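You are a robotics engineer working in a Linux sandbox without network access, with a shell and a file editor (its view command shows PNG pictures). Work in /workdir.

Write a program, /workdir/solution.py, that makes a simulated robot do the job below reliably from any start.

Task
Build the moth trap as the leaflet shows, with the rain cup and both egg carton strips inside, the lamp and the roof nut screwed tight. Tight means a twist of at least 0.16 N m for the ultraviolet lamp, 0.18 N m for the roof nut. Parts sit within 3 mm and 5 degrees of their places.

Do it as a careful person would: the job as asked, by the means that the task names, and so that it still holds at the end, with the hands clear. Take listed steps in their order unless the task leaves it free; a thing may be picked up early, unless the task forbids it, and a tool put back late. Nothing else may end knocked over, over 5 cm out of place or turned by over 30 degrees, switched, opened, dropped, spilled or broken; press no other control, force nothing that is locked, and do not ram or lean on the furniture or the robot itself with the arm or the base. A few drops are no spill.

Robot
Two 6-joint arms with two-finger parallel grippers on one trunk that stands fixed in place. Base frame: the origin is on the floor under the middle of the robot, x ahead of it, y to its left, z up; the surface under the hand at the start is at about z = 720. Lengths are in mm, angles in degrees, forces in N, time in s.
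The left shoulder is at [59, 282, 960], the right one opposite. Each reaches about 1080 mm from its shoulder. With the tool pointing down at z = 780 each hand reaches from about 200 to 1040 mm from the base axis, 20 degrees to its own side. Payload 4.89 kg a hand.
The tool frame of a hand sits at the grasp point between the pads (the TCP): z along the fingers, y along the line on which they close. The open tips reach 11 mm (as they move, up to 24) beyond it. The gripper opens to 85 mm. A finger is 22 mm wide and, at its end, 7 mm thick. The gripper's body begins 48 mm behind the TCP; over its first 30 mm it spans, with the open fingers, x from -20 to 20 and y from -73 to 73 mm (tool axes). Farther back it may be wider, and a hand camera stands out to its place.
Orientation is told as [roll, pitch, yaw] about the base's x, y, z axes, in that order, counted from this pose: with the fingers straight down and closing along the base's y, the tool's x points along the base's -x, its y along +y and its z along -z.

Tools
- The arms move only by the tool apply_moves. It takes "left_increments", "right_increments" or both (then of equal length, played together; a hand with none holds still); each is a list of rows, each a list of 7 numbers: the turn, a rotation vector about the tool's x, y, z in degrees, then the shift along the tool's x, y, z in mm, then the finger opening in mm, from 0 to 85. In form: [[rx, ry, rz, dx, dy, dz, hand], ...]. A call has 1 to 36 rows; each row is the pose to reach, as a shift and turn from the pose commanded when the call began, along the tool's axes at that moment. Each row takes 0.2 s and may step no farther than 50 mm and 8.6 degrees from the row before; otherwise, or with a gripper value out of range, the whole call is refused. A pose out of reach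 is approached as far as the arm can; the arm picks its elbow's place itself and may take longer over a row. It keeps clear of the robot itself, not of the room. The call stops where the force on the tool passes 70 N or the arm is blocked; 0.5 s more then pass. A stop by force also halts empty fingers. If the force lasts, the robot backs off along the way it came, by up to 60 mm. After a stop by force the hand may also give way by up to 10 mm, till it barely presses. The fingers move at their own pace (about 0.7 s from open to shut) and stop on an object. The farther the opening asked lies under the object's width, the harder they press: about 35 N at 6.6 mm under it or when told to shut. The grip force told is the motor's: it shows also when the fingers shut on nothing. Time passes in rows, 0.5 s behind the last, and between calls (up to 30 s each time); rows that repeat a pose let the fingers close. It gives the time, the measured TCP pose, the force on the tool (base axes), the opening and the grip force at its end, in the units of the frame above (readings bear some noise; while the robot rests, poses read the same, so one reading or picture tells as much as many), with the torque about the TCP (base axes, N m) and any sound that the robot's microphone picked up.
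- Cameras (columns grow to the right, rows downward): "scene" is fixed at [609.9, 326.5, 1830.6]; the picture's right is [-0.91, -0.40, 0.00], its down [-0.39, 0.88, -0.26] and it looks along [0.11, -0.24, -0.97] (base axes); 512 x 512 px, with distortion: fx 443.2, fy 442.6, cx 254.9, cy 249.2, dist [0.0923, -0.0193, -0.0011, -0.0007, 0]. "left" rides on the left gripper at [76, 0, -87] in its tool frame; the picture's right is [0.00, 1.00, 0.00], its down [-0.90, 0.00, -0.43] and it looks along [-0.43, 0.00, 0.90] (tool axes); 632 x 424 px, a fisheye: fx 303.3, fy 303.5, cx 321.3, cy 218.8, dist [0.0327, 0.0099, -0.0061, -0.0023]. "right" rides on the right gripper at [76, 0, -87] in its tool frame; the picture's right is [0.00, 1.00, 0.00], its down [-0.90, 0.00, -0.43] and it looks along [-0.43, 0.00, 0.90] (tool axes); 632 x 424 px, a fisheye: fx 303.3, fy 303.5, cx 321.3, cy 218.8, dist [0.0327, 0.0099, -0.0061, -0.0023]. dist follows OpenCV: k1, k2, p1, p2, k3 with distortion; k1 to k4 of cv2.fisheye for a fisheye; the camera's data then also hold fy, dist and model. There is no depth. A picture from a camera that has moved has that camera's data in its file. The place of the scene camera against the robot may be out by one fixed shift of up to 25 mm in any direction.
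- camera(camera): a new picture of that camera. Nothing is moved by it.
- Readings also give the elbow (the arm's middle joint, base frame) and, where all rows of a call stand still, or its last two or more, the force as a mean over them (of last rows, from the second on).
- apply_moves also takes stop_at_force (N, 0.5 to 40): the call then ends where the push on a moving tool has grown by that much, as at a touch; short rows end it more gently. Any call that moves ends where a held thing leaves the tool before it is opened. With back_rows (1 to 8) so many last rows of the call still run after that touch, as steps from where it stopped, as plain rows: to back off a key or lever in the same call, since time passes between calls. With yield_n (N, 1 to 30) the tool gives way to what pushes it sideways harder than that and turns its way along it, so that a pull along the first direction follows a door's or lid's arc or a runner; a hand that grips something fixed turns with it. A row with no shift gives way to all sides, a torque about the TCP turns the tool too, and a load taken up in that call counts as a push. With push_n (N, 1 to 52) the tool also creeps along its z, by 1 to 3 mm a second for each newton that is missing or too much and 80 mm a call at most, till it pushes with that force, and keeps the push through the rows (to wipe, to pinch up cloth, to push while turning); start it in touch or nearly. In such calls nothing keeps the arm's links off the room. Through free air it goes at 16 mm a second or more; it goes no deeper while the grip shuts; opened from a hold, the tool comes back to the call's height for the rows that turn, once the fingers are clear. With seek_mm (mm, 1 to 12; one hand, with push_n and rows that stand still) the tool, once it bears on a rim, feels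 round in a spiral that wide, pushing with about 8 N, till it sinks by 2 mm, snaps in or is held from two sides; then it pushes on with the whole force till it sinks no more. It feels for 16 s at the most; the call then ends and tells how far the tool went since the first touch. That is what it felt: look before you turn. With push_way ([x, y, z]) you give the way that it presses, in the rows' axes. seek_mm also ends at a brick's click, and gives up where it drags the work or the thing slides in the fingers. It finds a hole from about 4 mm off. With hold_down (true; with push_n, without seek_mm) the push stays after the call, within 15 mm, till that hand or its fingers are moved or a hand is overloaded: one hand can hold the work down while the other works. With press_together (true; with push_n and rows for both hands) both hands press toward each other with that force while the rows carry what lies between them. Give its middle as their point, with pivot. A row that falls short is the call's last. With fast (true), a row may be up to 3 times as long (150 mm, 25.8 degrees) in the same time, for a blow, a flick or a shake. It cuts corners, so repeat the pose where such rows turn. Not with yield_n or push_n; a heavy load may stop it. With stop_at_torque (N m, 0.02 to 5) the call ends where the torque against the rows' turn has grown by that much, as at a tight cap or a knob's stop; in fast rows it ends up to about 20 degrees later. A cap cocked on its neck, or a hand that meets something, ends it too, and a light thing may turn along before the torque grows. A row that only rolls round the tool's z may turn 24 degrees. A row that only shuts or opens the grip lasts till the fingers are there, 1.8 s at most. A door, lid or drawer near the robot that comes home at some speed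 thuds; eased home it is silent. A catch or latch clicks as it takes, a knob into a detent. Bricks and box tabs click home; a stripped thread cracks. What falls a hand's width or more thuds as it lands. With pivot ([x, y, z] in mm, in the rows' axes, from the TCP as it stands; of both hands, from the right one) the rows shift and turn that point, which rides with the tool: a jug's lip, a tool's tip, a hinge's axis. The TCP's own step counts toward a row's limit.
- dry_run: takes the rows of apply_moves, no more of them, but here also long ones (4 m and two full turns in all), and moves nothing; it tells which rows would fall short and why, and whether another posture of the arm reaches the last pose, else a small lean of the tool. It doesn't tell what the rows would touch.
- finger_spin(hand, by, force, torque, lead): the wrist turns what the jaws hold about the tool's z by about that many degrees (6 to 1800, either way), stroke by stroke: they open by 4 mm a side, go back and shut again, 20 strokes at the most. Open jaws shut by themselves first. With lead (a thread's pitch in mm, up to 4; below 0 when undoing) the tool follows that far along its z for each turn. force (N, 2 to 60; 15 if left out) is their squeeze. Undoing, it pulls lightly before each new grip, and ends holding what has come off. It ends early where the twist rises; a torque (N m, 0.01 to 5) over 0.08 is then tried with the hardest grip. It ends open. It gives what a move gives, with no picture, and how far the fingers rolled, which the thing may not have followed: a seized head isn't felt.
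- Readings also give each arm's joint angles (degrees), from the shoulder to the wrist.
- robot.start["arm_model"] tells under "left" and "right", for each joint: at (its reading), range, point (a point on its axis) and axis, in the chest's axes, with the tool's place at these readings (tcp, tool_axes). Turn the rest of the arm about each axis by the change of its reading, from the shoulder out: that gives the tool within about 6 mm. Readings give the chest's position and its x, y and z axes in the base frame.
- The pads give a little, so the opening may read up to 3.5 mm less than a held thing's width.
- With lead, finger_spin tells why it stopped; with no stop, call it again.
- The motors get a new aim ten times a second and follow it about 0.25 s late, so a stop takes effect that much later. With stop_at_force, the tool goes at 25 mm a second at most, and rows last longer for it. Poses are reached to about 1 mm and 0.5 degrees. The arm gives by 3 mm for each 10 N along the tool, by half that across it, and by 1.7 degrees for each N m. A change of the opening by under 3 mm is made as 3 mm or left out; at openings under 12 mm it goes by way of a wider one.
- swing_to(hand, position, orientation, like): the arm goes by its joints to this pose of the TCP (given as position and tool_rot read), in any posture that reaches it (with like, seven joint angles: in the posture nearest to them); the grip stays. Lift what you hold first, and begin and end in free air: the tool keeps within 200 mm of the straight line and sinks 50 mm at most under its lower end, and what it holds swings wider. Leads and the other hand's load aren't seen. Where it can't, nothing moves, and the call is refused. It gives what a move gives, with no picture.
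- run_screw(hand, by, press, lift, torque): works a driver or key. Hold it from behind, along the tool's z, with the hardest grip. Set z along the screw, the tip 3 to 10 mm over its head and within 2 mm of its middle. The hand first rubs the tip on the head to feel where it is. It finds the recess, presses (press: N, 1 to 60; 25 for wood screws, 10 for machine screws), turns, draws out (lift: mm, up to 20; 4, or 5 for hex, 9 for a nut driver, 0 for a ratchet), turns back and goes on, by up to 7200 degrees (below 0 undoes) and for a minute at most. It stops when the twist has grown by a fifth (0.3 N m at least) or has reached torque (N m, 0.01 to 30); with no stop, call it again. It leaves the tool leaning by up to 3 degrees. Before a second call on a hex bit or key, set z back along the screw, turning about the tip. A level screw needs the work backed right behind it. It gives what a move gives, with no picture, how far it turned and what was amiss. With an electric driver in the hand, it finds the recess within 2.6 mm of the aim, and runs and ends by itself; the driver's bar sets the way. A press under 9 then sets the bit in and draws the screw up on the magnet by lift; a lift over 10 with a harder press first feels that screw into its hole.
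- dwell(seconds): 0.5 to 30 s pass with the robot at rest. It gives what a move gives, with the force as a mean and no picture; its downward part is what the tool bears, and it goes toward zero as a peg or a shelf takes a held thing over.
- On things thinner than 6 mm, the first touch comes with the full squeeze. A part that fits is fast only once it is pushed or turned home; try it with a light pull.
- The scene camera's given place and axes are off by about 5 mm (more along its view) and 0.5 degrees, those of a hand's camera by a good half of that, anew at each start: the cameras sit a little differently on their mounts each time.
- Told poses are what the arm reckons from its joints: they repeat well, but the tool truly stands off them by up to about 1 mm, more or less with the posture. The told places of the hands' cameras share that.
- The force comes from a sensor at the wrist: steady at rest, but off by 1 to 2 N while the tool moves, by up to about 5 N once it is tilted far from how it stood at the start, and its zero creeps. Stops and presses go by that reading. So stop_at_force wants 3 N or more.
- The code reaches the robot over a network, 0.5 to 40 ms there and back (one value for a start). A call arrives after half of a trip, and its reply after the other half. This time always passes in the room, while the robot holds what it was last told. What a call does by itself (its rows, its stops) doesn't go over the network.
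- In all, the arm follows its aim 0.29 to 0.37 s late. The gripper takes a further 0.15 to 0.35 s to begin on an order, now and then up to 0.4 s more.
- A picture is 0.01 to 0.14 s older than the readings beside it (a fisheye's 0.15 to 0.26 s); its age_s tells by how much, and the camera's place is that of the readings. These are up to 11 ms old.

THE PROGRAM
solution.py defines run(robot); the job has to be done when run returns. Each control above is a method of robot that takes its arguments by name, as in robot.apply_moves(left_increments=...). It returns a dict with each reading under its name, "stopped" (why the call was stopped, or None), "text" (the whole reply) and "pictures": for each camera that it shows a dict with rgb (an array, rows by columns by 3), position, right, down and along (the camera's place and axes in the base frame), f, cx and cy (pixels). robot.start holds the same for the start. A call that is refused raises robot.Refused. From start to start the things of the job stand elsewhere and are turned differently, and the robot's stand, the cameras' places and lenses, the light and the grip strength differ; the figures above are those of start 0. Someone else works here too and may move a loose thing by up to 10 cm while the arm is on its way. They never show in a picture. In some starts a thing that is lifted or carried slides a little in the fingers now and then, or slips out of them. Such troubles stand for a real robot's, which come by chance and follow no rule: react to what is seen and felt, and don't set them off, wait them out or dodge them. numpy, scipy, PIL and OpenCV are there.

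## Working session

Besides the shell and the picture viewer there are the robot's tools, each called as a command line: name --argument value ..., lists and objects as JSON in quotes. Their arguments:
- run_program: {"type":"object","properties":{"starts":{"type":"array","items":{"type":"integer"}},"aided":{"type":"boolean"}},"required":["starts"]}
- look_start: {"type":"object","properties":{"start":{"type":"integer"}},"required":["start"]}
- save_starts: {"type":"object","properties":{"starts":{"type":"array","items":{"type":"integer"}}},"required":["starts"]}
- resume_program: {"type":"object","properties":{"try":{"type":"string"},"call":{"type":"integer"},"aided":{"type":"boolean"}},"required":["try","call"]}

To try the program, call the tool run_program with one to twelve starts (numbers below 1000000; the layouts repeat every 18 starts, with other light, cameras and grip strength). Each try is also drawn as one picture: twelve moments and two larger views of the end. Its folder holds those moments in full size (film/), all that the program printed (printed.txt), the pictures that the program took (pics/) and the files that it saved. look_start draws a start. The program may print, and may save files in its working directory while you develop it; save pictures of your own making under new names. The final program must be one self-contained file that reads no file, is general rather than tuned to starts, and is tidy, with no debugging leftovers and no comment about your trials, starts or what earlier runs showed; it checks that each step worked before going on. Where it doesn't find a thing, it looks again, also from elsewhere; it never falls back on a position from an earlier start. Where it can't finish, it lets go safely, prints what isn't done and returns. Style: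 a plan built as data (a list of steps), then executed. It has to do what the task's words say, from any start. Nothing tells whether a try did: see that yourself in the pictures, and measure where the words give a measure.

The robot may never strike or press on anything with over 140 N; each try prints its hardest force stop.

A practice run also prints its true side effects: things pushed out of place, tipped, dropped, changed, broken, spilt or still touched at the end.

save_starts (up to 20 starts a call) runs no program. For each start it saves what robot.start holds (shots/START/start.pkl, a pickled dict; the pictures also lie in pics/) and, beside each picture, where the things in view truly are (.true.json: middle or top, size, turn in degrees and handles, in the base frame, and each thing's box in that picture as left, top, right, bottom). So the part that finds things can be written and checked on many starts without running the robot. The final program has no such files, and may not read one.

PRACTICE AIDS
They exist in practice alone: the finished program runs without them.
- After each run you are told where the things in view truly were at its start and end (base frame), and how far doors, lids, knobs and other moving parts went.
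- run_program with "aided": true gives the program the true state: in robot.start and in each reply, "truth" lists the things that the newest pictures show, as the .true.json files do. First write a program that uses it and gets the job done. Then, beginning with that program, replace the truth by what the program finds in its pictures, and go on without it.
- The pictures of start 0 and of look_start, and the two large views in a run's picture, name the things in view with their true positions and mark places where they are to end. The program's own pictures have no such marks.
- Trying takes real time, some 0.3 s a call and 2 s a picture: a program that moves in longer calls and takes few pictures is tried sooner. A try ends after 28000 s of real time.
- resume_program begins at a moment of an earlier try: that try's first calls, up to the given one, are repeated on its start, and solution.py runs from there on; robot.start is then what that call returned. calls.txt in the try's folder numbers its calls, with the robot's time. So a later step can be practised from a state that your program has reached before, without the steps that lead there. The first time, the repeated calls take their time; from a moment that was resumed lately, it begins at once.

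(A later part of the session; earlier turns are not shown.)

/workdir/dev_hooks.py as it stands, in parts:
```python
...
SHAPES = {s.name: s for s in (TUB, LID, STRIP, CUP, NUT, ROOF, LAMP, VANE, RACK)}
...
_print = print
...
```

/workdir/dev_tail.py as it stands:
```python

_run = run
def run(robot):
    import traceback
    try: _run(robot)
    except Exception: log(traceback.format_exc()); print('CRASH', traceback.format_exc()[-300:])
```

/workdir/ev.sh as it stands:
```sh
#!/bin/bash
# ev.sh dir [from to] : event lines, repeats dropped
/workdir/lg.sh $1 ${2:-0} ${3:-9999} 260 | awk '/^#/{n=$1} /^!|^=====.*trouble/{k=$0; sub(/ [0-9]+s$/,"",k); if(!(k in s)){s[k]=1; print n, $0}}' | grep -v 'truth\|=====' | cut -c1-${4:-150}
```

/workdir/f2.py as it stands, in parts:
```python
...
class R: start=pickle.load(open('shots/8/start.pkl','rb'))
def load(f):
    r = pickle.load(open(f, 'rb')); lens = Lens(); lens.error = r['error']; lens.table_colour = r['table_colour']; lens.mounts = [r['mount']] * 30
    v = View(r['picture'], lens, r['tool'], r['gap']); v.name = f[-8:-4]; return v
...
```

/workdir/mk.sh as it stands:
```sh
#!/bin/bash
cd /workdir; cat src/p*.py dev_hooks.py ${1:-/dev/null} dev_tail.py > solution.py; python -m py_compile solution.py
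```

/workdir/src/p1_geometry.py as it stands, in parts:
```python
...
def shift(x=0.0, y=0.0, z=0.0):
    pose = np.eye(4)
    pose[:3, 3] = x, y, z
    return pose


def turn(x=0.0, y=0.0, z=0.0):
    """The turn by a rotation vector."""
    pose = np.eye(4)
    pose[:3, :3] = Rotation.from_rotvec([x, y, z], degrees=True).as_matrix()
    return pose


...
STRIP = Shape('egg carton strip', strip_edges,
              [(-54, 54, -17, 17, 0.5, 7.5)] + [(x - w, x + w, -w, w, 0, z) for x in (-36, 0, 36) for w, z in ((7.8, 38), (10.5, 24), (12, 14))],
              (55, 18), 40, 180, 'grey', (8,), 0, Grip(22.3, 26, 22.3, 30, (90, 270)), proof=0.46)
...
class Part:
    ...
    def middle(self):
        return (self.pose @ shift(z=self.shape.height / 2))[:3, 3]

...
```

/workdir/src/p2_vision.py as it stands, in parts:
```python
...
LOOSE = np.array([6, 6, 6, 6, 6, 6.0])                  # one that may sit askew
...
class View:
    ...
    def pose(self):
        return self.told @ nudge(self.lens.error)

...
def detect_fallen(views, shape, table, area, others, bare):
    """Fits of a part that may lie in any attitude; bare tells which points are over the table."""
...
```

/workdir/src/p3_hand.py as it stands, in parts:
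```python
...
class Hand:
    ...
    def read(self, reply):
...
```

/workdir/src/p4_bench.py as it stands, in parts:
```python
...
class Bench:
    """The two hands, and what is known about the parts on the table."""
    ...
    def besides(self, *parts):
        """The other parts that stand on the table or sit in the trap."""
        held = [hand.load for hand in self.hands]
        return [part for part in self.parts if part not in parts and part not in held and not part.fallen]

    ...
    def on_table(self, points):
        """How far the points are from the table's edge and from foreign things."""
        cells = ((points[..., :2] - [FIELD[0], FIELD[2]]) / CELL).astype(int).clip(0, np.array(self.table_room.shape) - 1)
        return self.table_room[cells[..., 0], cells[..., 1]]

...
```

```bash
cd /workdir && ./ev.sh 032_start56; echo; ./ev.sh 032_start59; echo; ./ev.sh 032_start63; cat lg.sh sm.sh; cat dev_hooks.py
```

```text
#51 ! MISLEAD high tub 25
#54 ! set the rain cup on its peg: the tub is not where it was
#58 ! set the rain cup on its peg: the right arm fell short of its aim
#77 ! FAILED set the rain cup on its peg
#83 ! clear: the right arm fell short of its aim

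#23 ! MISLEAD high tub 74
#65 ! MISLEAD low tub 49
#65 ! set the rain cup on its peg: the tub is not where it was
#82 ! locate tub True [715.5 110.1 757.7] tilt 0 3s
#122 ! DROP egg carton strip [694. 7. 815.]
#123 ! lay egg carton strip 1 in its fence: the egg carton strip slipped out of the fingers
#132 ! locate egg carton strip True [674.9 -34.1 740.3] tilt 0 8s
#144 ! DROP egg carton strip [747. 39. 815.]
#153 ! locate egg carton strip True fallen [735.1 66.2 741.9] tilt 116 13s
#153 ! choose 58 96 0s None
#153 ! choose 58 40 0s ('right','lean',24,2,'to',array([638.,-236.,738.]),90)
#160 ! lay egg carton strip 1 in its fence: the egg carton strip cannot be reached
#170 ! locate egg carton strip False fallen [735.4 66. 741.] tilt 116 8s
#213 ! locate egg carton strip True [857.3 816.6 740.2] tilt 0 13s
#222 ! lay egg carton strip 1 in its fence: the egg carton strip has moved out of reach
#222 ! lay egg carton strip 1 in its fence: the egg carton strip cannot be gripped
#222 ! FAILED lay egg carton strip 1 in its fence

#62 ! MISLEAD low tub 50
#62 ! set the rain cup on its peg: the tub is not where it was
#79 ! locate tub True [790.7 5.6 757.2] tilt 0 3s
#132 ! MISLEAD high egg carton strip 73
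#150 ! DROP egg carton strip [833. 32. 813.]
#151 ! lay egg carton strip 2 in its fence: the egg carton strip slipped out of the fingers
#158 ! locate egg carton strip True fallen [835. 33. 742.6] tilt 122 16s
#158 ! choose 58 120 0s None
#158 ! choose 58 40 1s ('left','lean',18,14,'to',array([645.,-139.,737.]),90)
#163 ! lay egg carton strip 2 in its fence: the egg carton strip cannot be reached
#171 ! locate egg carton strip True fallen [835.2 33.1 742.8] tilt 122 12s
#171 ! choose 58 40 0s ('right','lean',10,22,'to',array([672.,-147.,737.]),90)
#196 ! locate egg carton strip True fallen [646.7 -162.3 736.7] tilt 146 14s
#196 ! choose 58 40 1s ('right','lean',30,26,'to',array([668.,-361.,737.]),90)
#209 ! locate egg carton strip True fallen [645.7 -161.6 735.9] tilt 148 14s
#209 ! choose 58 40 1s ('right','lean',28,30,'to',array([668.,-361.,737.]),90)
#222 ! locate egg carton strip True fallen [644.2 -161.2 735.8] tilt 150 14s
#222 ! choose 58 40 1s ('right','lean',30,30,'to',array([668.,-361.,737.]),90)
#235 ! locate egg carton strip True fallen [638.1 -165.1 731.9] tilt 99 14s
#235 ! choose 58 120 1s ('left','lean',51,48,'to',array([670.,-187.,719.]),0)
#261 ! locate egg carton strip True [668.6 -187.5 739.4] tilt 0 8s
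#319 ! DROP funnel lid [708. 47. 860.]
#320 ! press the funnel lid on: the funnel lid slipped out of the fingers
#327 ! locate funnel lid True fallen [734.7 92.4 822.] tilt 1 21s
#327 ! choose 216 72 0s ('left','lean',1,0,'to',array([925.,306.,719.]),0)
#349 ! locate funnel lid True [925. 305.6 747.6] tilt 0 11s
#!/bin/bash
# lg.sh dir from to
awk -v a=$2 -v b=$3 '/^#/{n=substr($1,2)+0} n>=a && n<=b' /workdir/runs/$1/log.txt | grep -v "fit detect" | sed -E 's/ +/ /g; s/\[ /[/g; s/ \]/]/g; s/apply_ \{.(left|right)_increments.: ./\1 /; s/-0\.0([],])/0\1/g; s/0\.0([],])/0\1/g; s/, /,/g; s/ \+-\[.*//' | cut -c1-${4:-230}
#!/bin/bash
# sm.sh dir from to : fits, loads and marks only
/workdir/lg.sh $1 $2 $3 ${4:-150} | awk '/ look /{n=$3; next} /^ fit|^ load|^ left|=====|Trouble|^!|stopped|left the tool/{print n, $0}' | sed -E 's/ ?d\[/ d[/; s/egg carton //; s/ultraviolet //; s/funnel //' | cut -c1-${4:-150}


# ================================================================ development only
import pickle, time, os, sys
np.set_printoptions(precision=2, suppress=True, linewidth=200)
LOG = open('log.txt', 'w'); CALLS = [0]
def log(*a):
    LOG.write(' '.join(str(x) for x in a) + '\n'); LOG.flush()
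_call = Hand.call
def _logged(self, control, **kw):
    CALLS[0] += 1
    short = {k: (f'{len(v)}r {np.round(v[-1], 1).tolist()}' if k.endswith('increments') else v) for k, v in kw.items()}
    try: return _call(self, control, **kw)
    finally: _report(self, control, short, self.last)
_read = Hand.read
def _rd(self, reply):
    self.last = reply; _read(self, reply)
Hand.read = _rd
def _report(self, control, short, r):
    std = ('time_s', 'left_', 'right_', 'chest')
    extra = [l for l in r['text'].split('\n') if l and not l.startswith(std) and 'joints allow' not in l]
    log(f'#{CALLS[0]} t{r["time_s"]:.0f} {control[:6]} {short} -> p{self.pose[:3,3]} rot{np.array(r[self.side+"_tool_rot"])} F{self.force} T{self.torque} gap{self.gap} gf{r[self.side+"_finger_force"]}', '; '.join(extra))
Hand.call = _logged
_vinit = View.__init__
def _view(self, picture, lens, tool, gap):
    _vinit(self, picture, lens, tool, gap); self.picture = picture
View.__init__ = _view
def _looked(self):
    CALLS[0] += 1
    r = self.robot.camera(camera=self.side); self.truth = r.get('truth')
    v = View(r['pictures'][self.side], self.lens, self.pose, self.gap); v.name = f'{CALLS[0]:03d}{self.side[0]}'
    pickle.dump(dict(truth=self.truth, picture=v.picture, tool=self.pose, gap=self.gap, side=self.side, error=self.lens.error, mount=self.lens.mount, table_colour=self.lens.table_colour), open(v.name + '.pkl', 'wb'))
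    log(f'#{CALLS[0]} look {v.name}')
    return v
Hand.look = _looked

_fit = fit
def fit(views, shape, guess, freedom=STANDING, span=8, others=()):
    f = _fit(views, shape, guess, freedom, span, others)
    who = sys._getframe(1).f_code.co_name
    if who not in ('<genexpr>', '<listcomp>', 'look', 'detect', 'detect_fallen', 'detect_vanes'):
        log(f'     fit {who[:6]}{len(views)} {shape.name.split()[-1]} s{f.support:.2f}/{f.count} at {f.pose[:3,3].round(1)} yaw {yaw_of(f.pose):.1f} d{six_of(inverse(guess) @ f.pose).round(1)}')
        FITS.append((views[-1].name, shape.name, f.pose)); pickle.dump(FITS, open('fits.pkl', 'wb'))
    return f
_slide = Hand.note_slide
def _slid(self, drop):
    log('! slid', round(drop, 1)); _slide(self, drop)
Hand.note_slide = _slid
_lower = lower
def lower(hand, home, force):
    r = _lower(hand, home, force); log('   left', force, six_of(inverse(home) @ hand.load.pose).round(1), 'F', hand.force, 'T', hand.torque, bool(hand.stopped)); return r
def tell(hand, *names):
    log('! truth', [(t['name'].split()[-1], t['centre'], t['yaw'], t['tilt']) for t in hand.truth or [] if any(t['name'].endswith(n) for n in names)])
FITS = []; BENCH = []
_binit = Bench.__init__
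def _bi(self, robot):
    _binit(self, robot); BENCH.append(self)
Bench.__init__ = _bi
SHAPES = {s.name: s for s in (TUB, LID, STRIP, CUP, NUT, ROOF, LAMP, VANE, RACK)}
def save(b, name):
    st = dict(calls=CALLS[0], table=b.table, room=b.table_room, parts=[(p.shape.name, p.pose, p.fitted, p.lost, p.fallen, p.origin) for p in b.parts],
              hands=[(h.lens.error, h.lens.table_colour, h.lens.mount if h.lens.mounts else None, h.opening, b.parts.index(h.load) if h.load else None, (h.grasp, h.grasp_seen)) for h in b.hands])
    pickle.dump(st, open(f'state_{CALLS[0]}.pkl', 'wb')); log('=====', name, 'state', CALLS[0])
def restore(b, path):
    st = pickle.load(open(path, 'rb')); b.table, b.table_room = st['table'], st['room']; CALLS[0] = st['calls']
    b.parts = [Part(SHAPES[n], *r) for n, *r in st['parts']]
    for h, (e, c, m, o, l, g) in zip(b.hands, st['hands']):
        h.lens.error, h.lens.table_colour, h.lens.mounts, h.opening, h.load, (h.grasp, h.grasp_seen) = e, c, [m] * 20, o, None if l is None else b.parts[l], g
_print = print
def print(*a):
    import traceback
    if sys.exc_info()[0] and not issubclass(sys.exc_info()[0], Trouble): log(traceback.format_exc())
    _print(*a); log('!', *a); save(BENCH[0], 'trouble')

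_install = install
def install(b, seat):
    _install(b, seat); save(b, seat.shape.name)

_locate = Bench.locate
def _loc(self, views, part, x, y):
    t = time.time(); save(self, 'locate'); r = _locate(self, views, part, x, y)
    log('! locate', part.shape.name, r, 'fallen' * part.fallen, part.middle.round(1), 'tilt', round(math.degrees(math.acos(min(1, part.pose[2, 2])))), f'{time.time() - t:.0f}s')
    tell(self.nearest_hand(shift(x, y)), part.shape.name)
    if r: FITS.append((views[-1].name, part.shape.name, part.pose)); pickle.dump(FITS, open('fits.pkl', 'wb'))
    return r
Bench.locate = _loc
_drag = drag_out
def drag_out(b, part):
    log('! drag', part.shape.name); _drag(b, part)
_choose = choose_grip
def choose_grip(b, part, options, goal, hands=None):
    t = time.time(); r = _choose(b, part, options, goal, hands)
    if part.fallen:
        end = r and best_pose(b, r[0], part, inverse(r[1]), goal)[1]
        log('! choose', len(options), len(goal.poses), f'{time.time() - t:.0f}s', r and (r[0].side, 'lean', round(tilt_of(part.pose @ r[1])), round(tilt_of(end @ r[1])), 'to', end[:3, 3].round(), round(tilt_of(end))))
    return r
```

```bash
cd /workdir && ./lg.sh 032_start56 38 90 210 | grep -v '^ left'
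```

```text
#38 t88 right 5r [-0.2,0,26.8,-0.2,-88.9,0.7,85.0]'} -> p[805.3 -25.7 869.4] rot[0. 0. -20.] F[0. 0.5 -0.1] T[-0.08 -0.01 0.] gap84.8 gf0.2 
#39 look 039r
#40 t91 right 11r [0,0,-80,-0.4,1.7,0.1,85.0]'} -> p[806.1 -23.7 869.3] rot[0. 0.1 59.8] F[-0.1 -0.3 -0.4] T[0.03 -0.03 0.] gap84.8 gf0.2 
#41 look 041r
 fit find_f2 fences s0.37/86 at [806. -24.4 719.4] yaw 7.2 d[0.2 -0. -0. -0. -0. 0.1]
 fit find_f2 fences s0.61/141 at [806. -24.1 719.5] yaw 97.0 d[0.3 -0.2 0.1 -0. 0. -0.1]
#42 t95 right 11r [-0.1,-0.1,74.4,353.0,-88.2,1.8,85.0]'} -> p[704.5 -374. 868.9] rot[0. -0.1 -14.5] F[0.1 0.6 -0.5] T[-0.09 0.02 0.02] gap84.8 gf0.1 
#43 look 043r
#44 t96 right 3r [0,0.1,0.1,76.1,-0.8,-0.1,52.0]'} -> p[631.2 -355. 868.9] rot[0. -0.1 -14.5] F[0.7 -0.3 -0.3] T[0.05 0.09 0.01] gap52.0 gf0.0 
#45 t97 right 3r [0,0.1,0.1,0.5,-0.9,78.8,52.0]'} -> p[629.9 -355.8 789.8] rot[-0.1 0.2 -14.5] F[0.5 -0.2 0.5] T[0.01 0.07 0.02] gap52.0 gf0.0 
#46 look 046r
 fit refine1 cup s0.98/79 at [631.3 -355.1 719.] yaw 0.6 d[0.7 0.7 -0.3 -0. 0. 0.1]
 fit refine2 cup s0.84/126 at [630.9 -355.2 719.3] yaw 1.0 d[0.3 0.5 -0. 0. 0. 0.6]
#47 t98 right 2r [-0.1,-0.2,0.1,-0.8,0.8,-0.3,52.0]'} -> p[631.7 -355.1 790.] rot[-0.1 0.2 -14.5] F[0.4 -0.1 0.4] T[0.02 0.06 0.01] gap52.0 gf0.2 
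#48 t102 right 12r [-0.1,-0.2,0.1,0.6,-0.2,31.9,52.0]','stop_at_force': 6} -> p[630.6 -355.5 758.] rot[0.2 0. -14.8] F[-0.4 -0.1 0.4] T[0.01 -0.08 0.02] gap52.0 gf0.1 
#49 t103 right 2r [0,0,0,0,0,0,33.0]'} -> p[630.6 -355.4 758.] rot[0.2 0. -14.8] F[-0.3 -0.4 0.2] T[0.05 -0.05 0.03] gap35.6 gf17.4 
#50 look 050r
 fit shut_o1 cup s0.76/44 at [630.9 -355.4 719.9] yaw 0.2 d[0. -0. 0.6 0. 0. 0.]
#51 t105 right 7r [0,0,0,0,0.1,-30,33.0]','stop_at_force': 40} -> p[630.5 -355.6 788.5] rot[0.2 0. -14.8] F[0.1 0.1 -0.7] T[-0.01 0.03 0.01] gap35.6 gf16.9 
! MISLEAD high tub 25
#52 t107 right 4r [0,0,0,0,0.2,-63.6,33.0]'} -> p[630.5 -355.3 852.1] rot[0.2 0. -14.8] F[0.5 -0.2 -0.5] T[0.04 0.07 0.01] gap35.6 gf18.0 
#53 t111 right 19r [0,0.1,-36.9,-117.0,418.7,1.4,33.0]'} -> p[850.6 19.5 851.9] rot[0.1 0. 22.] F[-0.1 -0.8 0.] T[0.12 -0.03 0.02] gap35.6 gf17.4 
#54 look 054r
! set the rain cup on its peg: the tub is not where it was
===== trouble state 54
#55 t113 right 2r [0,0,0,0,0,-10.2,33.0]'} -> p[850.8 19.4 862.1] rot[0. 0. 22.] F[0.3 0.2 -0.7] T[-0.05 0.03 0.] gap35.6 gf17.4 
#56 t117 right 15r [-0.2,0,0,107.0,327.1,0,33.0]'} -> p[628.6 282.8 862.2] rot[0.3 -0.1 22.] F[0.2 -0.8 -0.3] T[0.12 0. -0.01] gap35.6 gf17.4 
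#57 t118 right 10r [0.1,0.1,0,-161.1,88.4,84.9,33.0]'} -> p[636.9 292.8 855.7] rot[0.4 -0.2 22.] F[-0.1 -0.4 0.2] T[0.05 0. 0.04] gap35.6 gf17.5 right hand out of reach,approached as far as the arm can: row 1 (
#58 t118 right 9r [0.2,0.2,0,-149.6,82.2,78.7,33.0]'} -> p[638.1 293.3 853.8] rot[0.5 -0.4 22.] F[0.3 -0.1 -0.2] T[-0.02 0.02 0.03] gap35.6 gf17.7 right hand out of reach,approached as far as the arm can: row 1
! set the rain cup on its peg: the right arm fell short of its aim
===== trouble state 58
#59 t120 right 4r [0,0,0,13.8,-7.5,-24.4,33.0]'} -> p[628. 281.2 878.1] rot[0.4 -0.3 22.] F[0.8 0.1 -0.6] T[-0.03 0.11 0.02] gap35.6 gf17.3 
#60 t122 right 5r [0.2,0.3,0,48.4,76.0,0.3,33.0]'} -> p[554.3 333.6 878.4] rot[0.4 -0.3 22.] F[0.7 -0.8 -0.3] T[0.11 0.1 0.02] gap35.6 gf17.7 
#61 t123 right 8r [0.2,0.3,0,-105.0,72.0,101.4,33.0]'} -> p[561.9 345.2 866.1] rot[0.4 -0.3 22.] F[-0.6 0. 0.2] T[-0.02 -0.08 0.03] gap35.6 gf17.4 right hand out of reach,approached as far as the arm can: row 1
#62 t123 right 7r [0.2,0.3,0,-93.6,64.2,89.0,33.0]'} -> p[562.7 345.4 864.4] rot[0.4 -0.3 22.] F[0.1 -0.4 0.5] T[0.04 0.01 0.03] gap35.6 gf17.7 right hand out of reach,approached as far as the arm can: row 1 (r
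! set the rain cup on its peg: the right arm fell short of its aim
===== trouble state 62
#63 t125 right 2r [0.2,0.3,0,8.6,-5.7,-0.1,33.0]'} -> p[556.7 337.4 864.3] rot[0.4 -0.3 22.] F[0.6 0.1 0.3] T[-0.03 0.09 0.02] gap35.6 gf17.7 
#64 t125 right 8r [0.2,0.3,0,-101.4,69.5,87.2,33.0]'} -> p[562.2 346.7 855.7] rot[0.4 -0.3 22.] F[0. -0.5 0.1] T[0.05 -0.01 0.03] gap35.6 gf17.1 right hand out of reach,approached as far as the arm can: row 1 (
#65 t126 right 7r [0.2,0.3,0,-92.8,63.0,78.6,33.0]'} -> p[563.9 347.3 853.7] rot[0.5 -0.4 22.] F[-0.4 -0.7 0.4] T[0.11 -0.06 0.02] gap35.6 gf17.4 right hand out of reach,approached as far as the arm can: row 1 
! set the rain cup on its peg: the right arm fell short of its aim
===== trouble state 65
#66 t128 right 3r [0,0,0,9.8,-6.8,-8.6,33.0]'} -> p[556.9 337.1 862.4] rot[0.4 -0.3 22.] F[0.5 0. -0.4] T[0. 0.09 0.02] gap35.6 gf17.5 
#67 t129 right 2r [0.2,0.3,0,0.2,-0.2,0,33.0]'} -> p[556.8 337.2 862.1] rot[0.4 -0.3 22.] F[0.3 0.2 -0.3] T[-0.03 0.06 0.02] gap35.6 gf17.6 
#68 t130 right 7r [0.2,0.3,0,-101.4,69.7,85.0,33.0]'} -> p[562.9 346.3 853.2] rot[0.4 -0.3 22.] F[0.1 0. -0.1] T[-0.01 0.01 0.02] gap35.6 gf17.8 right hand out of reach,approached as far as the arm can: row 1 (
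#69 t130 right 7r [0.2,0.3,0,-92.4,63.7,76.1,33.0]'} -> p[563. 347.9 851.1] rot[0.4 -0.3 22.] F[0.9 -0.3 -0.1] T[0.04 0.12 0.03] gap35.6 gf17.6 right hand out of reach,approached as far as the arm can: row 1 (r
! set the rain cup on its peg: the right arm fell short of its aim
===== trouble state 69
#70 t132 right 3r [0,0,0,9.8,-6.8,-11.1,33.0]'} -> p[557.9 337.8 862.9] rot[0.4 -0.3 22.] F[-0.2 0.3 -0.1] T[-0.04 -0.02 0.01] gap35.6 gf17.4 
#71 t133 right 2r [0.2,0.3,0,1.3,-0.4,0,33.0]'} -> p[556.2 336.8 862.3] rot[0.4 -0.3 22.] F[0.6 0.1 0.2] T[-0.02 0.07 0.02] gap35.6 gf17.8 
#72 t134 right 8r [0.2,0.3,0,-102.1,69.9,85.3,33.0]'} -> p[563.1 346.8 853.6] rot[0.4 -0.3 22.] F[-0.1 -0.4 0.] T[0.04 -0.01 0.02] gap35.6 gf17.6 right hand out of reach,approached as far as the arm can: row 1 
#73 t135 right 7r [0.2,0.3,0,-92.0,63.3,76.5,33.0]'} -> p[563.6 348.1 851.1] rot[0.5 -0.4 22.] F[0.2 -0.5 0.] T[0.06 0.03 0.02] gap35.6 gf17.1 right hand out of reach,approached as far as the arm can: row 1 (ro
! set the rain cup on its peg: the right arm fell short of its aim
===== trouble state 73
#74 t136 right 3r [0,0,0,9.8,-6.7,-11.2,33.0]'} -> p[556.9 338.5 862.6] rot[0.4 -0.3 22.] F[0.4 0. -0.8] T[0. 0.06 0.01] gap35.6 gf17.7 
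#75 t137 right 2r [0.2,0.3,0,0.7,-1.5,0,33.0]'} -> p[556.7 336. 862.] rot[0.4 -0.3 22.] F[0.1 0.2 -0.2] T[-0.04 0.01 0.01] gap35.6 gf18.0 
#76 t138 right 8r [0.2,0.3,0,-101.9,70.8,85.0,33.0]'} -> p[563.8 346.4 853.4] rot[0.4 -0.3 22.] F[0.4 -0.7 0.5] T[0.08 0.06 0.02] gap35.6 gf17.7 right hand out of reach,approached as far as the arm can: row 1 (
#77 t139 right 7r [0.2,0.3,0,-91.5,63.9,76.3,33.0]'} -> p[564.1 347.5 851.3] rot[0.5 -0.3 22.] F[0.3 -0.5 0.4] T[0.06 0.03 0.03] gap35.6 gf17.9 right hand out of reach,approached as far as the arm can: row 1 (r
! set the rain cup on its peg: the right arm fell short of its aim
===== trouble state 77
! FAILED set the rain cup on its peg
===== trouble state 77
#78 t140 left 2r [0,0,0,0.1,-0.1,-31.0,85.0]'} -> p[479.4 499.5 1049.7] rot[0. 0.2 0.1] F[0.3 -0.1 0.2] T[0.03 0.02 -0.01] gap85.2 gf0.0 
#79 t141 left 2r [0,-0.2,0.1,-0.6,0.5,-0.3,85.0]'} -> p[480.5 499.9 1049.9] rot[0. 0.2 0.1] F[0. -0.3 0.1] T[0.06 -0.01 -0.02] gap85.2 gf0.1 
#80 t142 right 3r [0,0,0,9.8,-6.7,-11.0,33.0]'} -> p[557.9 337.3 862.3] rot[0.4 -0.3 22.] F[0.6 -0.2 -0.5] T[0.01 0.09 0.] gap35.6 gf17.0 
#81 t144 right 2r [0.2,0.3,0,1.2,0,0,33.0]'} -> p[556.9 336.9 862.1] rot[0.4 -0.3 22.] F[0.3 -0.3 0.] T[0.03 0.04 0.01] gap35.6 gf17.3 
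#82 t145 right 7r [0.2,0.3,0,-101.4,70.1,85.0,33.0]'} -> p[563.1 347. 853.] rot[0.4 -0.3 22.] F[-0.2 -0.2 0.5] T[0.02 -0.03 0.02] gap35.6 gf17.1 right hand out of reach,approached as far as the arm can: row 1 (
#83 t146 right 7r [0.2,0.3,0,-91.9,63.1,75.9,33.0]'} -> p[563.2 348.3 851.9] rot[0.5 -0.4 22.] F[0.4 -0.1 0.4] T[0. 0.06 0.01] gap35.6 gf17.2 right hand out of reach,approached as far as the arm can: row 1 (row
! clear: the right arm fell short of its aim
===== trouble state 83
#84 t150 right 20r [0,0,0,0.7,-0.8,93.8,33.0]','stop_at_force': 4} -> p[563.4 347.5 757.9] rot[0.4 -0.3 22.] F[0. -0.2 0.9] T[0. 0. 0.04] gap35.6 gf17.2 
#85 t152 right 2r [0,0,0,0,0,0,52.0]'} -> p[563.4 347.5 758.] rot[0.4 -0.3 22.] F[-0.1 -0.2 0.3] T[0.02 -0.04 0.05] gap52.0 gf0.2 heard: thud,thud
#86 t154 right 7r [0,0,0,-0.2,0.3,-42.0,52.0]'} -> p[563.5 347.5 799.9] rot[0.4 -0.3 22.] F[0.4 -0.2 0.] T[0.01 0.06 0.01] gap52.0 gf0.1 
#87 t155 left 2r [0,-0.2,0.1,0.5,0.1,-0.1,85.0]'} -> p[479.8 500.6 1050.2] rot[-0.2 -0.3 0.1] F[-0.1 -0.4 0.7] T[0.08 -0.02 0.01] gap85.2 gf0.2 
#88 t157 right 8r [0,0,0,9.5,-6.4,-59.9,52.0]'} -> p[556.5 337.4 859.5] rot[0.4 -0.3 22.] F[0. 0. 0.] T[0.01 0. 0.02] gap52.0 gf0.1 
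#89 t159 right 6r [0,0,0,45.0,-30.6,-191.0,85.0]'} -> p[525.2 290.9 1049.5] rot[0.4 -0.3 21.9] F[0.5 0.1 -0.7] T[-0.01 0.07 0.02] gap85.2 gf0.1 
#90 t164 right 19r [0.5,0.2,21.9,336.9,-716.9,-7.3,85.0]'} -> p[481.7 -500. 1050.8] rot[0.1 -0.1 0.1] F[0. 0. 0.1] T[0. -0.01 0.01] gap85.2 gf0.0 
```

```bash
cd /workdir && ./lg.sh 032_start59 153 172 230; cat sx.py
```

```text
#153 look 153l
===== locate state 153
 fit find_s3 strip s0.01/5 at [676.6 -33.8 720.8] yaw 171.9 d[-1.2 -0.2 0. -0. -0. 0.]
! locate egg carton strip True fallen [735.1 66.2 741.9] tilt 116 13s
! truth [('strip',[972.0,-155.0,740],49.0,0),('strip',[736.0,65.0,740],-157.0,116)]
! choose 58 96 0s None
! choose 58 40 0s ('right','lean',24,2,'to',array([638.,-236.,738.]),90)
#154 t316 left 3r [0,0,0,-0.1,-0.2,-59.6,85.0]'} -> p[747. 39.2 1020.3] rot[-0.2 -0.1 -97.] F[0.1 -0.1 -0.9] T[0.02 0. 0.01] gap85.1 gf0.0 
#155 t320 left 14r [-0.2,-0.1,-97.0,424.8,-321.2,0.7,85.0]'} -> p[479. 499.8 1019.3] rot[0. -0.1 0.2] F[-0.3 -0.9 -0.8] T[0.14 -0.05 0.] gap85.1 gf0.0 
#156 t325 right 19r [22.9,16.5,-111.2,-241.9,584.2,-0.2,85.0]'} -> p[721.8 84.1 1020.1] rot[0.8 23.8 113.2] F[0. 0.1 -0.5] T[-0.01 -0.03 -0.01] gap85.1 gf0.2 
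#157 t326 right 6r [-0.1,0.2,0,-81.4,-8.8,177.8,85.0]'} -> p[726.6 88.3 824.2] rot[0.7 24.3 113.] F[0.1 0.4 0.6] T[-0.02 0. 0.] gap85.1 gf0.1 
#158 look 158r
 fit shut_o4 strip s0.71/406 at [742.4 49.5 749.8] yaw 22.7 d[-0.2 -0.9 0.1 0.2 -0.3 -0.7]
#159 t329 right 4r [0.6,0,0.1,-17.0,0,36.6,26.0]'} -> p[725.8 88.8 784.3] rot[0.3 24. 112.8] F[-0.8 0.5 -0.1] T[-0.06 -0.11 0.06] gap26.0 gf0.0 
#160 t331 right 8r [0.3,0.3,0,-8.1,-0.2,18.8,26.0]','stop_at_force': 5} -> p[726.2 89.1 769.] rot[0.1 24.5 112.7] F[-0.2 0.5 -1.] T[-0.09 -0.05 0.03] gap26.4 gf1.7 stopped in row 8 (right hand): the force on the tool changed by as
! lay egg carton strip 1 in its fence: the egg carton strip cannot be reached
===== trouble state 160
#161 t333 right 8r [0,0,0,28.0,0.1,-61.4,26.0]'} -> p[726.1 88.7 837.] rot[0. 24.5 112.7] F[-0.4 1. -1.] T[-0.18 -0.07 0.01] gap26.4 gf1.3 
#162 t335 right 6r [0,0,0,77.7,7.7,-165.7,26.0]'} -> p[719.7 83.9 1020.5] rot[0. 24.5 112.7] F[-0.1 0.5 -0.5] T[-0.07 -0.03 0.01] gap26.4 gf1.4 
#163 t340 right 19r [-24.0,-16.0,110.7,405.8,446.5,185.5,26.0]'} -> p[479.5 -499.4 1020.3] rot[-0.2 -0.1 -0.1] F[0.2 0.1 0.] T[-0.03 0.04 -0.03] gap26.4 gf1.4 
#164 t343 left 13r [0,0.1,25.9,-254.9,-434.7,0.4,85.0]'} -> p[735.6 64.9 1018.6] rot[0. 0.1 -25.8] F[0. 0.3 -0.8] T[-0.04 -0.02 0.01] gap85.1 gf0.0 
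#165 t344 left 3r [0,-0.1,-0.1,0.5,0.9,58.3,85.0]'} -> p[735.2 66.2 960.5] rot[0. 0. -25.8] F[0.2 -0.2 0.1] T[0.03 0.02 0.01] gap85.1 gf0.1 
#166 look 166l
#167 t347 left 10r [0,0,-70.1,-0.3,-0.1,0.2,85.0]'} -> p[735.2 66.2 960.7] rot[0. -0.1 44.4] F[0.3 0.1 0.] T[-0.02 0.04 0.02] gap85.1 gf0.1 
#168 look 168l
#169 t351 left 19r [0.1,0,140.1,0,-0.3,0.4,85.0]'} -> p[735.3 66.2 960.] rot[-0.2 0. -95.5] F[-0.2 -0.3 -0.1] T[0.05 -0.04 0.01] gap85.1 gf0.0 
#170 look 170l
===== locate state 170
 fit find_s3 strip s0.02/9 at [677.8 -33.1 720.8] yaw 172.6 d[-2.3 -1. 0. 0. -0. 0.6]
! locate egg carton strip False fallen [735.4 66. 741.] tilt 116 8s
! truth [('strip',[972.0,-155.0,740],49.0,0),('strip',[466.0,-499.0,985.0],90,92)]
#171 t362 left 10r [-0.2,-0.1,-67.6,-19.5,-33.6,-0.1,85.0]'} -> p[700.3 49.6 960.1] rot[0.1 -0.2 -28.] F[0.5 -0.1 -1.] T[0.03 0.07 0.01] gap85.1 gf0.0 
#172 look 172l
# sx.py scale cols dir:num ...
from vis import *
from dev import tile
import sys
fs=[glob.glob(f'runs/{a.split(":")[0]}/{int(a.split(":")[1]):03d}[lr].pkl')[0] for a in sys.argv[3:]]
tile([overlay(load(f),[],scale=float(sys.argv[1])) for f in fs],int(sys.argv[2]),'v/m.png')
```

```bash
cd /workdir && ./lg.sh 032_start63 158 236 250 | grep -v 'look\|=====' | awk '/stop_at_force|truth|^!|fit shut|,0\]|gf[1-9]/' | cut -c1-250
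```

```text
! locate egg carton strip True fallen [835. 33. 742.6] tilt 122 16s
! truth [('strip',[836.0,34.0,741.0],-55.0,121),('strip',[749.0,-20,744.0],121.0,0)]
! choose 58 120 0s None
! choose 58 40 1s ('left','lean',18,14,'to',array([645.,-139.,737.]),90)
 fit shut_o4 strip s0.68/384 at [849. 42.5 753.2] yaw 128.0 d[0. 0.1 0.1 -0.3 -0.1 -0.2]
#163 t319 left 8r [-0.1,-0.1,-0.2,-6.7,0.1,18.9,26.0]','stop_at_force': 5} -> p[815.7 18.1 771.1] rot[-1.9 17.5 -145.3] F[-1.6 0. 1.] T[-0.02 -0.16 -0.05] gap25.6 gf0.0 stopped in row 7 (left hand): the force on the tool changed by as much as was ask
! lay egg carton strip 2 in its fence: the egg carton strip cannot be reached
! locate egg carton strip True fallen [835.2 33.1 742.8] tilt 122 12s
! truth [('strip',[837.0,34.0,741.0],-55.0,121),('strip',[749.0,-20,744.0],121.0,0)]
! choose 58 120 0s None
! choose 58 40 0s ('right','lean',10,22,'to',array([672.,-147.,737.]),90)
 fit shut_o4 strip s0.73/421 at [849.4 42.6 752.7] yaw -55.1 d[-0.1 0.5 0.2 0.7 -0.6 1.5]
#178 t364 right 8r [-0.3,0.1,0.1,3.4,0.6,20.3,26.0]','stop_at_force': 5} -> p[816.9 19.6 762.5] rot[0. -8.8 35.1] F[-0.1 -0.1 0.2] T[0. 0.02 0.01] gap25.9 gf0.0 
#179 t368 right 15r [0.1,-0.2,0.1,1.5,0.2,9.1,26.0]','stop_at_force': 4} -> p[816.1 19.9 755.] rot[0. -8.8 35.1] F[0.2 0.1 0.6] T[0. 0.02 0.03] gap25.9 gf0.1 stopped in row 15 (right hand): the force on the tool changed by as much as was asked; the c
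#181 t370 right 2r [0,0,0,0,0,0,0]'} -> p[816.2 19.8 755.5] rot[0. -8.8 35.1] F[-0.2 0.3 0.] T[-0.03 0. 0.02] gap22.4 gf23.1 
#182 t373 right 7r [0,0,0,-4.6,0,-29.6,0]','stop_at_force': 40} -> p[815.9 19.5 785.5] rot[0. -8.8 35.1] F[0.2 0. -0.5] T[0. 0.03 -0.02] gap22.4 gf22.5 
#183 t374 right 6r [0,0,0,-15.5,0,-99.8,0]'} -> p[816. 19.8 886.5] rot[0. -8.8 35.1] F[-0.1 -0.1 -0.7] T[0.02 -0.03 0.01] gap22.4 gf22.4 
#184 t378 right 12r [-0.7,30.9,5.1,243.4,-50.3,-37.7,0]'} -> p[643.6 -163.1 886.] rot[0. 22.1 30.] F[0.2 -0.4 0.] T[0.06 0.05 0.01] gap22.4 gf22.7 
#185 t379 right 6r [-0.1,0.1,-0.1,-39.9,0.2,98.3,0]'} -> p[642.9 -162.7 779.7] rot[0. 22. 30.1] F[0. -0.7 0.3] T[0.11 0. 0.01] gap22.4 gf22.7 
#187 t384 right 29r [-0.1,0.2,0,-10.7,-0.5,25.7,0]','stop_at_force': 4} -> p[643.1 -163. 764.8] rot[0.3 22. 30.3] F[0.2 -0.8 0.5] T[0.13 0.01 -0.01] gap22.4 gf23.1 stopped in row 19 (right hand): the force on the tool changed by as much as was asked;
#188 t385 right 2r [0,0,0,0,0,0,26.0]'} -> p[643.2 -163. 765.1] rot[0. 22.4 30.2] F[0.3 -0.7 0.7] T[0.11 0.01 -0.01] gap26.2 gf1.1 
! locate egg carton strip True fallen [646.7 -162.3 736.7] tilt 146 14s
! truth [('strip',[642.0,-163.0,734.0],-62.0,107),('strip',[749.0,-20,744.0],121.0,0)]
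! choose 58 120 0s None
! choose 58 40 1s ('right','lean',30,26,'to',array([668.,-361.,737.]),90)
 fit shut_o4 strip s0.60/315 at [636.8 -166.9 751.6] yaw 118.5 d[-0.2 2.5 4.3 -0.4 -0.5 0.2]
#201 t423 right 8r [0.1,-0.2,-0.1,-10.2,-0.6,17.4,26.0]','stop_at_force': 5} -> p[664.5 -151.6 776.4] rot[-1.1 30.2 27.2] F[0.1 -0.7 0.7] T[0.11 0.05 -0.01] gap25.9 gf0.6 stopped in row 3 (right hand): the force on the tool changed by as much as was 
! lay egg carton strip 2 in its fence: the egg carton strip cannot be reached
! locate egg carton strip True fallen [645.7 -161.6 735.9] tilt 148 14s
! truth [('strip',[641.0,-163.0,734.0],-62.0,107),('strip',[749.0,-20,744.0],121.0,0)]
! choose 58 120 0s None
! choose 58 40 1s ('right','lean',28,30,'to',array([668.,-361.,737.]),90)
 fit shut_o4 strip s0.62/314 at [636.4 -166.5 751.4] yaw 118.2 d[-0. 2.3 4. 0.6 0.4 -0.3]
#214 t462 right 8r [-0.1,0.2,-0.3,-8.8,-0.1,18.1,26.0]','stop_at_force': 5} -> p[663.7 -152.3 776.6] rot[-0.8 27. 27.3] F[0.3 -0.7 1.1] T[0.13 0.04 -0.01] gap25.9 gf0.0 stopped in row 3 (right hand): the force on the tool changed by as much as was as
! lay egg carton strip 2 in its fence: the egg carton strip cannot be reached
! locate egg carton strip True fallen [644.2 -161.2 735.8] tilt 150 14s
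! truth [('strip',[641.0,-164.0,734.0],-62.0,107),('strip',[749.0,-20,744.0],121.0,0)]
! choose 58 120 0s None
! choose 58 40 1s ('right','lean',30,30,'to',array([668.,-361.,737.]),90)
 fit shut_o4 strip s0.64/319 at [636. -166.8 751.5] yaw -63.4 d[-0.6 -3.2 5.8 -1.2 0.5 0.3]
#227 t501 right 8r [0.1,-0.4,0.2,-9.6,0,17.4,26.0]','stop_at_force': 5} -> p[662.4 -152.8 777.8] rot[3.2 28.9 30.] F[0. -0.7 0.5] T[0.09 -0.04 0.] gap25.9 gf0.0 stopped in row 3 (right hand): the force on the tool changed by as much as was asked; the
! lay egg carton strip 2 in its fence: the egg carton strip cannot be reached
! locate egg carton strip True fallen [638.1 -165.1 731.9] tilt 99 14s
! truth [('strip',[641.0,-164.0,734.0],-62.0,107),('strip',[749.0,-20,744.0],121.0,0)]
! choose 58 120 1s ('left','lean',51,48,'to',array([670.,-187.,719.]),0)
```

```bash
cd /workdir && ls runs/032_start63/*.pkl | xargs -n1 basename | tr '\n' ' ' | cut -c1-1500; python sx.py 1 2 032_start59:153 032_start59:158 032_start63:158 032_start63:196
```

```text
003l.pkl 006l.pkl 008l.pkl 012l.pkl 016r.pkl 019r.pkl 021r.pkl 023r.pkl 026r.pkl 029r.pkl 033r.pkl 041l.pkl 043l.pkl 048r.pkl 051r.pkl 055r.pkl 059r.pkl 062r.pkl 067r.pkl 075l.pkl 077l.pkl 079l.pkl 082l.pkl 085l.pkl 089l.pkl 094l.pkl 097l.pkl 102l.pkl 105l.pkl 110r.pkl 113r.pkl 117r.pkl 121r.pkl 124r.pkl 129r.pkl 132r.pkl 137l.pkl 139l.pkl 142l.pkl 146l.pkl 150l.pkl 154l.pkl 156l.pkl 158l.pkl 161l.pkl 167l.pkl 169l.pkl 171l.pkl 176r.pkl 186r.pkl 192r.pkl 194r.pkl 196r.pkl 199r.pkl 205r.pkl 207r.pkl 209r.pkl 212r.pkl 218r.pkl 220r.pkl 222r.pkl 225r.pkl 231r.pkl 233r.pkl 235r.pkl 240l.pkl 249l.pkl 257r.pkl 259r.pkl 261r.pkl 264r.pkl 267r.pkl 271r.pkl 275r.pkl 278r.pkl 283r.pkl 286r.pkl 289r.pkl 292r.pkl 296r.pkl 304l.pkl 307l.pkl 310l.pkl 313l.pkl 317l.pkl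 323l.pkl 325l.pkl 327l.pkl 330l.pkl 339l.pkl 345l.pkl 347l.pkl 349l.pkl 352l.pkl 355l.pkl 358l.pkl 361l.pkl 365l.pkl 369l.pkl 372l.pkl 379l.pkl 382l.pkl fits.pkl state_105.pkl state_132.pkl state_151.pkl state_158.pkl state_163.pkl state_171.pkl state_196.pkl state_201.pkl state_209.pkl state_214.pkl state_222.pkl state_227.pkl state_235.pkl state_261.pkl state_286.pkl state_320.pkl state_327.pkl state_349.pkl state_382.pkl state_62.pkl state_79.pkl 
```

View /workdir/v/m.png

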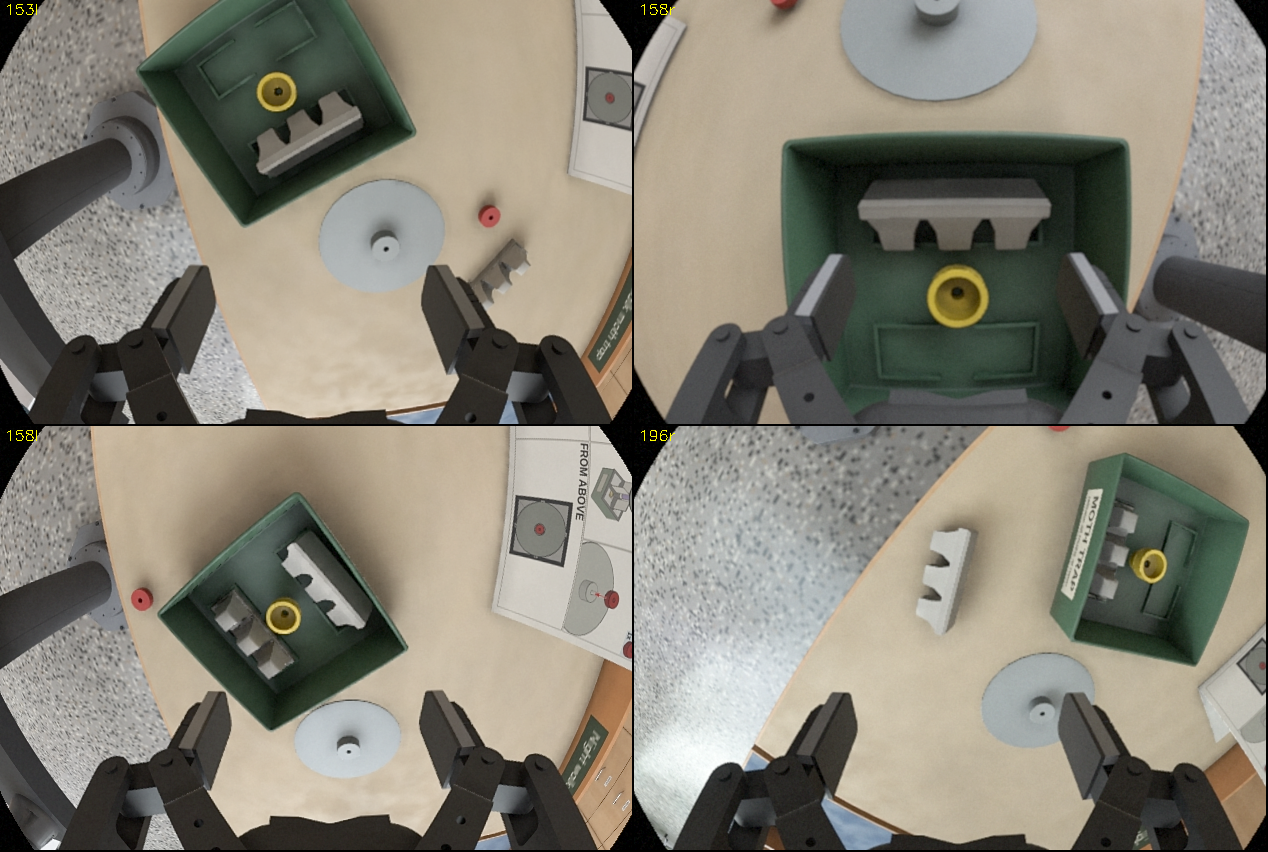

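```bash
cd /workdir && cat f2.py; cat ed.py; grep -l "locate egg carton strip True fallen" runs/*/log.txt | wc -l; grep -h -A1 "locate egg carton strip .* fallen" runs/0[23]*/log.txt | grep -o "tilt [0-9]*\|, [0-9]\{2,3\})" | tr '\n' ' ' | cut -c1-1500
```

```text
# f2.py dir:state : offline locate + grip choice
import pickle,sys,glob
exec(open('solution.py').read().replace("open('log.txt', 'w')","sys.stdout").replace("save(self, 'locate'); ","").replace("pickle.dump(FITS, open('fits.pkl', 'wb'))","0"))
class R: start=pickle.load(open('shots/8/start.pkl','rb'))
def load(f):
    r = pickle.load(open(f, 'rb')); lens = Lens(); lens.error = r['error']; lens.table_colour = r['table_colour']; lens.mounts = [r['mount']] * 30
    v = View(r['picture'], lens, r['tool'], r['gap']); v.name = f[-8:-4]; return v
tell=lambda *a:0
class Stop(Exception): pass
def shut_on_fallen(*a): raise Stop
def drag_out(b,p):
    w,h,t=choose_drag(b,p); _print('  drag',w.round(),h.side,round(tilt_of(t)),round(yaw_of(t))); raise Stop
for a in sys.argv[1:]:
    d,n=a.split(':'); b=Bench(R()); st=pickle.load(open(f'runs/{d}/state_{n}.pkl','rb'))
    b.table,b.table_room=st['table'],st['room']; b.parts=[Part(SHAPES[k],*(r if len(r)==5 else (*r[:3],False,r[3]))) for k,*r in st['parts']]
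    part=[p for p in b.parts if p.lost][-1]; part.fallen=not part.fitted
    views=[load(f) for f in [f for f in sorted(glob.glob(f'runs/{d}/[0-9]*[lr].pkl')) if int(f[-8:-5])<=int(n)][-3:]]
    _print(a)
    if b.locate(views,part,*part.middle[:2]) and part.fallen:
        try: stand_up(b,part,views)
        except (Stop,Trouble) as e: _print('  ->',e or 'go')
def sub(path, a, b, n=1):
    path = path if '/' in path or path.endswith('.py') else __import__('glob').glob(f'src/{path}*.py')[0]
    s = open(path).read(); assert s.count(a) == n, (path, a, s.count(a)); open(path, 'w').write(s.replace(a, b))
def between(path, start, end, new):
    path = path if '/' in path or path.endswith('.py') else __import__('glob').glob(f'src/{path}*.py')[0]
    s = open(path).read(); i = s.index(start); j = s.index(end, i) if end else len(s); open(path, 'w').write(s[:i] + new + s[j:])
7
tilt 8 tilt 5 tilt 39 tilt 14 , 14) tilt 116 , 116) tilt 116 , 92) tilt 116 , 92) tilt 116 , 92) tilt 116 , 92) tilt 116 , 107) tilt 116 , 107) tilt 116 , 107) tilt 17 , 17) tilt 122 , 121) tilt 122 , 121) tilt 146 , 107) tilt 148 , 107) tilt 150 , 107) tilt 99 , 107) 
```

```bash
cd /workdir && cat > f3.py <<'E'
# f3.py dir:state : strip fits over roll angles round the truth
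import pickle,sys,glob
exec(open('f2.py').read().split('for a in sys.argv')[0])
fit=_fit
from vis import overlay
for a in sys.argv[1:]:
    d,n=a.split(':'); b=Bench(R()); st=pickle.load(open(f'runs/{d}/state_{n}.pkl','rb'))
    b.table,b.table_room=st['table'],st['room']; b.parts=[Part(SHAPES[k],*r) for k,*r in st['parts']]
    part=[p for p in b.parts if p.lost][-1]; part.fallen=True
    fs=[f for f in sorted(glob.glob(f'runs/{d}/[0-9]*[lr].pkl')) if int(f[-8:-5])<=int(n)][-3:]
    views=[load(f) for f in fs]; x,y=part.middle[:2]
    fits=detect_fallen(views,STRIP,b.table,(x-240,x+240,y-240,y+240),b.besides(part),lambda p:b.on_table(p)>2)
    def show(f):
        p=Part(STRIP,f.pose); return f'{math.degrees(math.acos(f.pose[2,2])):.0f}/s{f.support:.2f}/{f.count}/{f.score:.1f}/b{p.bottom-b.table:.0f}'
    _print(a,[show(f) for f in sorted(fits,key=lambda f:-f.score)[:8]])
    best=max(fits,key=lambda f:f.score); out=[]
    for ang in range(-60,61,15):
        g=best.pose@shift(z=14)@turn(x=ang)@shift(z=-14); g=shift(z=b.table-Part(STRIP,g).bottom)@g
        r=fit(views,STRIP,g,2*LOOSE,8,b.besides(part)); out.append(show(fit(views,STRIP,r.pose,LOOSE,5,b.besides(part))))
    _print('   ',out)
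E
./mk.sh; python f3.py 032_start63:196 032_start63:209 032_start63:235 032_start63:158 032_start59:153
```

```text
032_start63:196 ['100/s0.63/261/10.2/b-4', '146/s0.62/247/9.8/b-3', '146/s0.62/246/9.7/b-3', '145/s0.60/240/9.3/b-2', '145/s0.60/238/9.2/b-2', '96/s0.58/250/9.1/b-5', '96/s0.57/247/8.9/b-5', '96/s0.57/247/8.9/b-5']
    ['40/s0.50/232/7.6/b-22', '68/s0.43/197/6.0/b-10', '68/s0.43/198/6.1/b-9', '100/s0.64/265/10.5/b-3', '100/s0.64/263/10.4/b-3', '96/s0.57/247/8.9/b-5', '100/s0.64/263/10.3/b-4', '108/s0.55/228/8.3/b-2', '122/s0.30/122/3.3/b-12']
032_start63:209 ['147/s0.69/248/10.8/b-3', '149/s0.66/240/10.2/b-4', '149/s0.63/231/9.6/b-5', '98/s0.58/253/9.3/b-4', '98/s0.58/253/9.3/b-4', '98/s0.58/253/9.3/b-4', '98/s0.58/253/9.3/b-4', '173/s0.69/166/8.8/b-3']
    ['114/s0.34/145/4.1/b3', '178/s0.63/181/8.5/b-4', '178/s0.63/181/8.5/b-4', '145/s0.64/252/10.2/b-1', '145/s0.64/252/10.2/b-1', '145/s0.64/252/10.2/b-2', '145/s0.64/252/10.2/b-2', '109/s0.24/103/2.5/b12', '95/s0.23/99/2.3/b12']
032_start63:235 ['99/s0.61/264/9.9/b-4', '99/s0.61/264/9.9/b-4', '99/s0.59/249/9.3/b-3', '97/s0.58/254/9.3/b-5', '99/s0.59/248/9.3/b-3', '99/s0.59/248/9.3/b-3', '99/s0.58/244/9.0/b-3']
    ['39/s0.53/238/8.1/b-18', '54/s0.42/190/5.7/b-17', '65/s0.45/200/6.4/b-9', '99/s0.59/248/9.3/b-3', '99/s0.61/263/9.9/b-4', '99/s0.59/249/9.3/b-3', '99/s0.61/264/9.9/b-4', '99/s0.61/264/9.9/b-4', '109/s0.55/229/8.3/b-2']
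032_start63:158 ['127/s0.63/263/10.2/b9', '85/s0.52/233/7.9/b-1', '85/s0.51/231/7.8/b-1', '85/s0.51/230/7.7/b-0', '85/s0.51/229/7.7/b-0', '85/s0.51/228/7.6/b-0', '85/s0.51/228/7.6/b-0', '155/s0.52/193/7.2/b5']
    ['155/s0.51/191/7.1/b5', '168/s0.54/187/7.4/b-13', '155/s0.53/174/7.0/b-12', '127/s0.62/260/10.1/b9', '127/s0.62/258/9.9/b8', '127/s0.62/259/10.0/b9', '127/s0.64/266/10.4/b9', '83/s0.33/142/3.9/b8', '56/s0.47/217/7.0/b-10']
032_start59:153 ['116/s0.84/355/15.8/b6', '132/s0.64/267/10.4/b5', '79/s0.57/241/8.8/b2', '145/s0.57/225/8.5/b1', '163/s0.61/194/8.5/b7', '8/s0.49/235/7.6/b5', '10/s0.47/230/7.2/b5', '61/s0.48/215/7.0/b8']
    ['77/s0.61/279/10.2/b-1', '79/s0.58/242/9.0/b2', '79/s0.58/243/9.0/b2', '79/s0.58/242/9.0/b2', '116/s0.84/357/15.9/b6', '116/s0.84/355/15.8/b6', '116/s0.84/357/15.9/b6', '116/s0.84/355/15.8/b6', '148/s0.56/224/8.4/b11']
```

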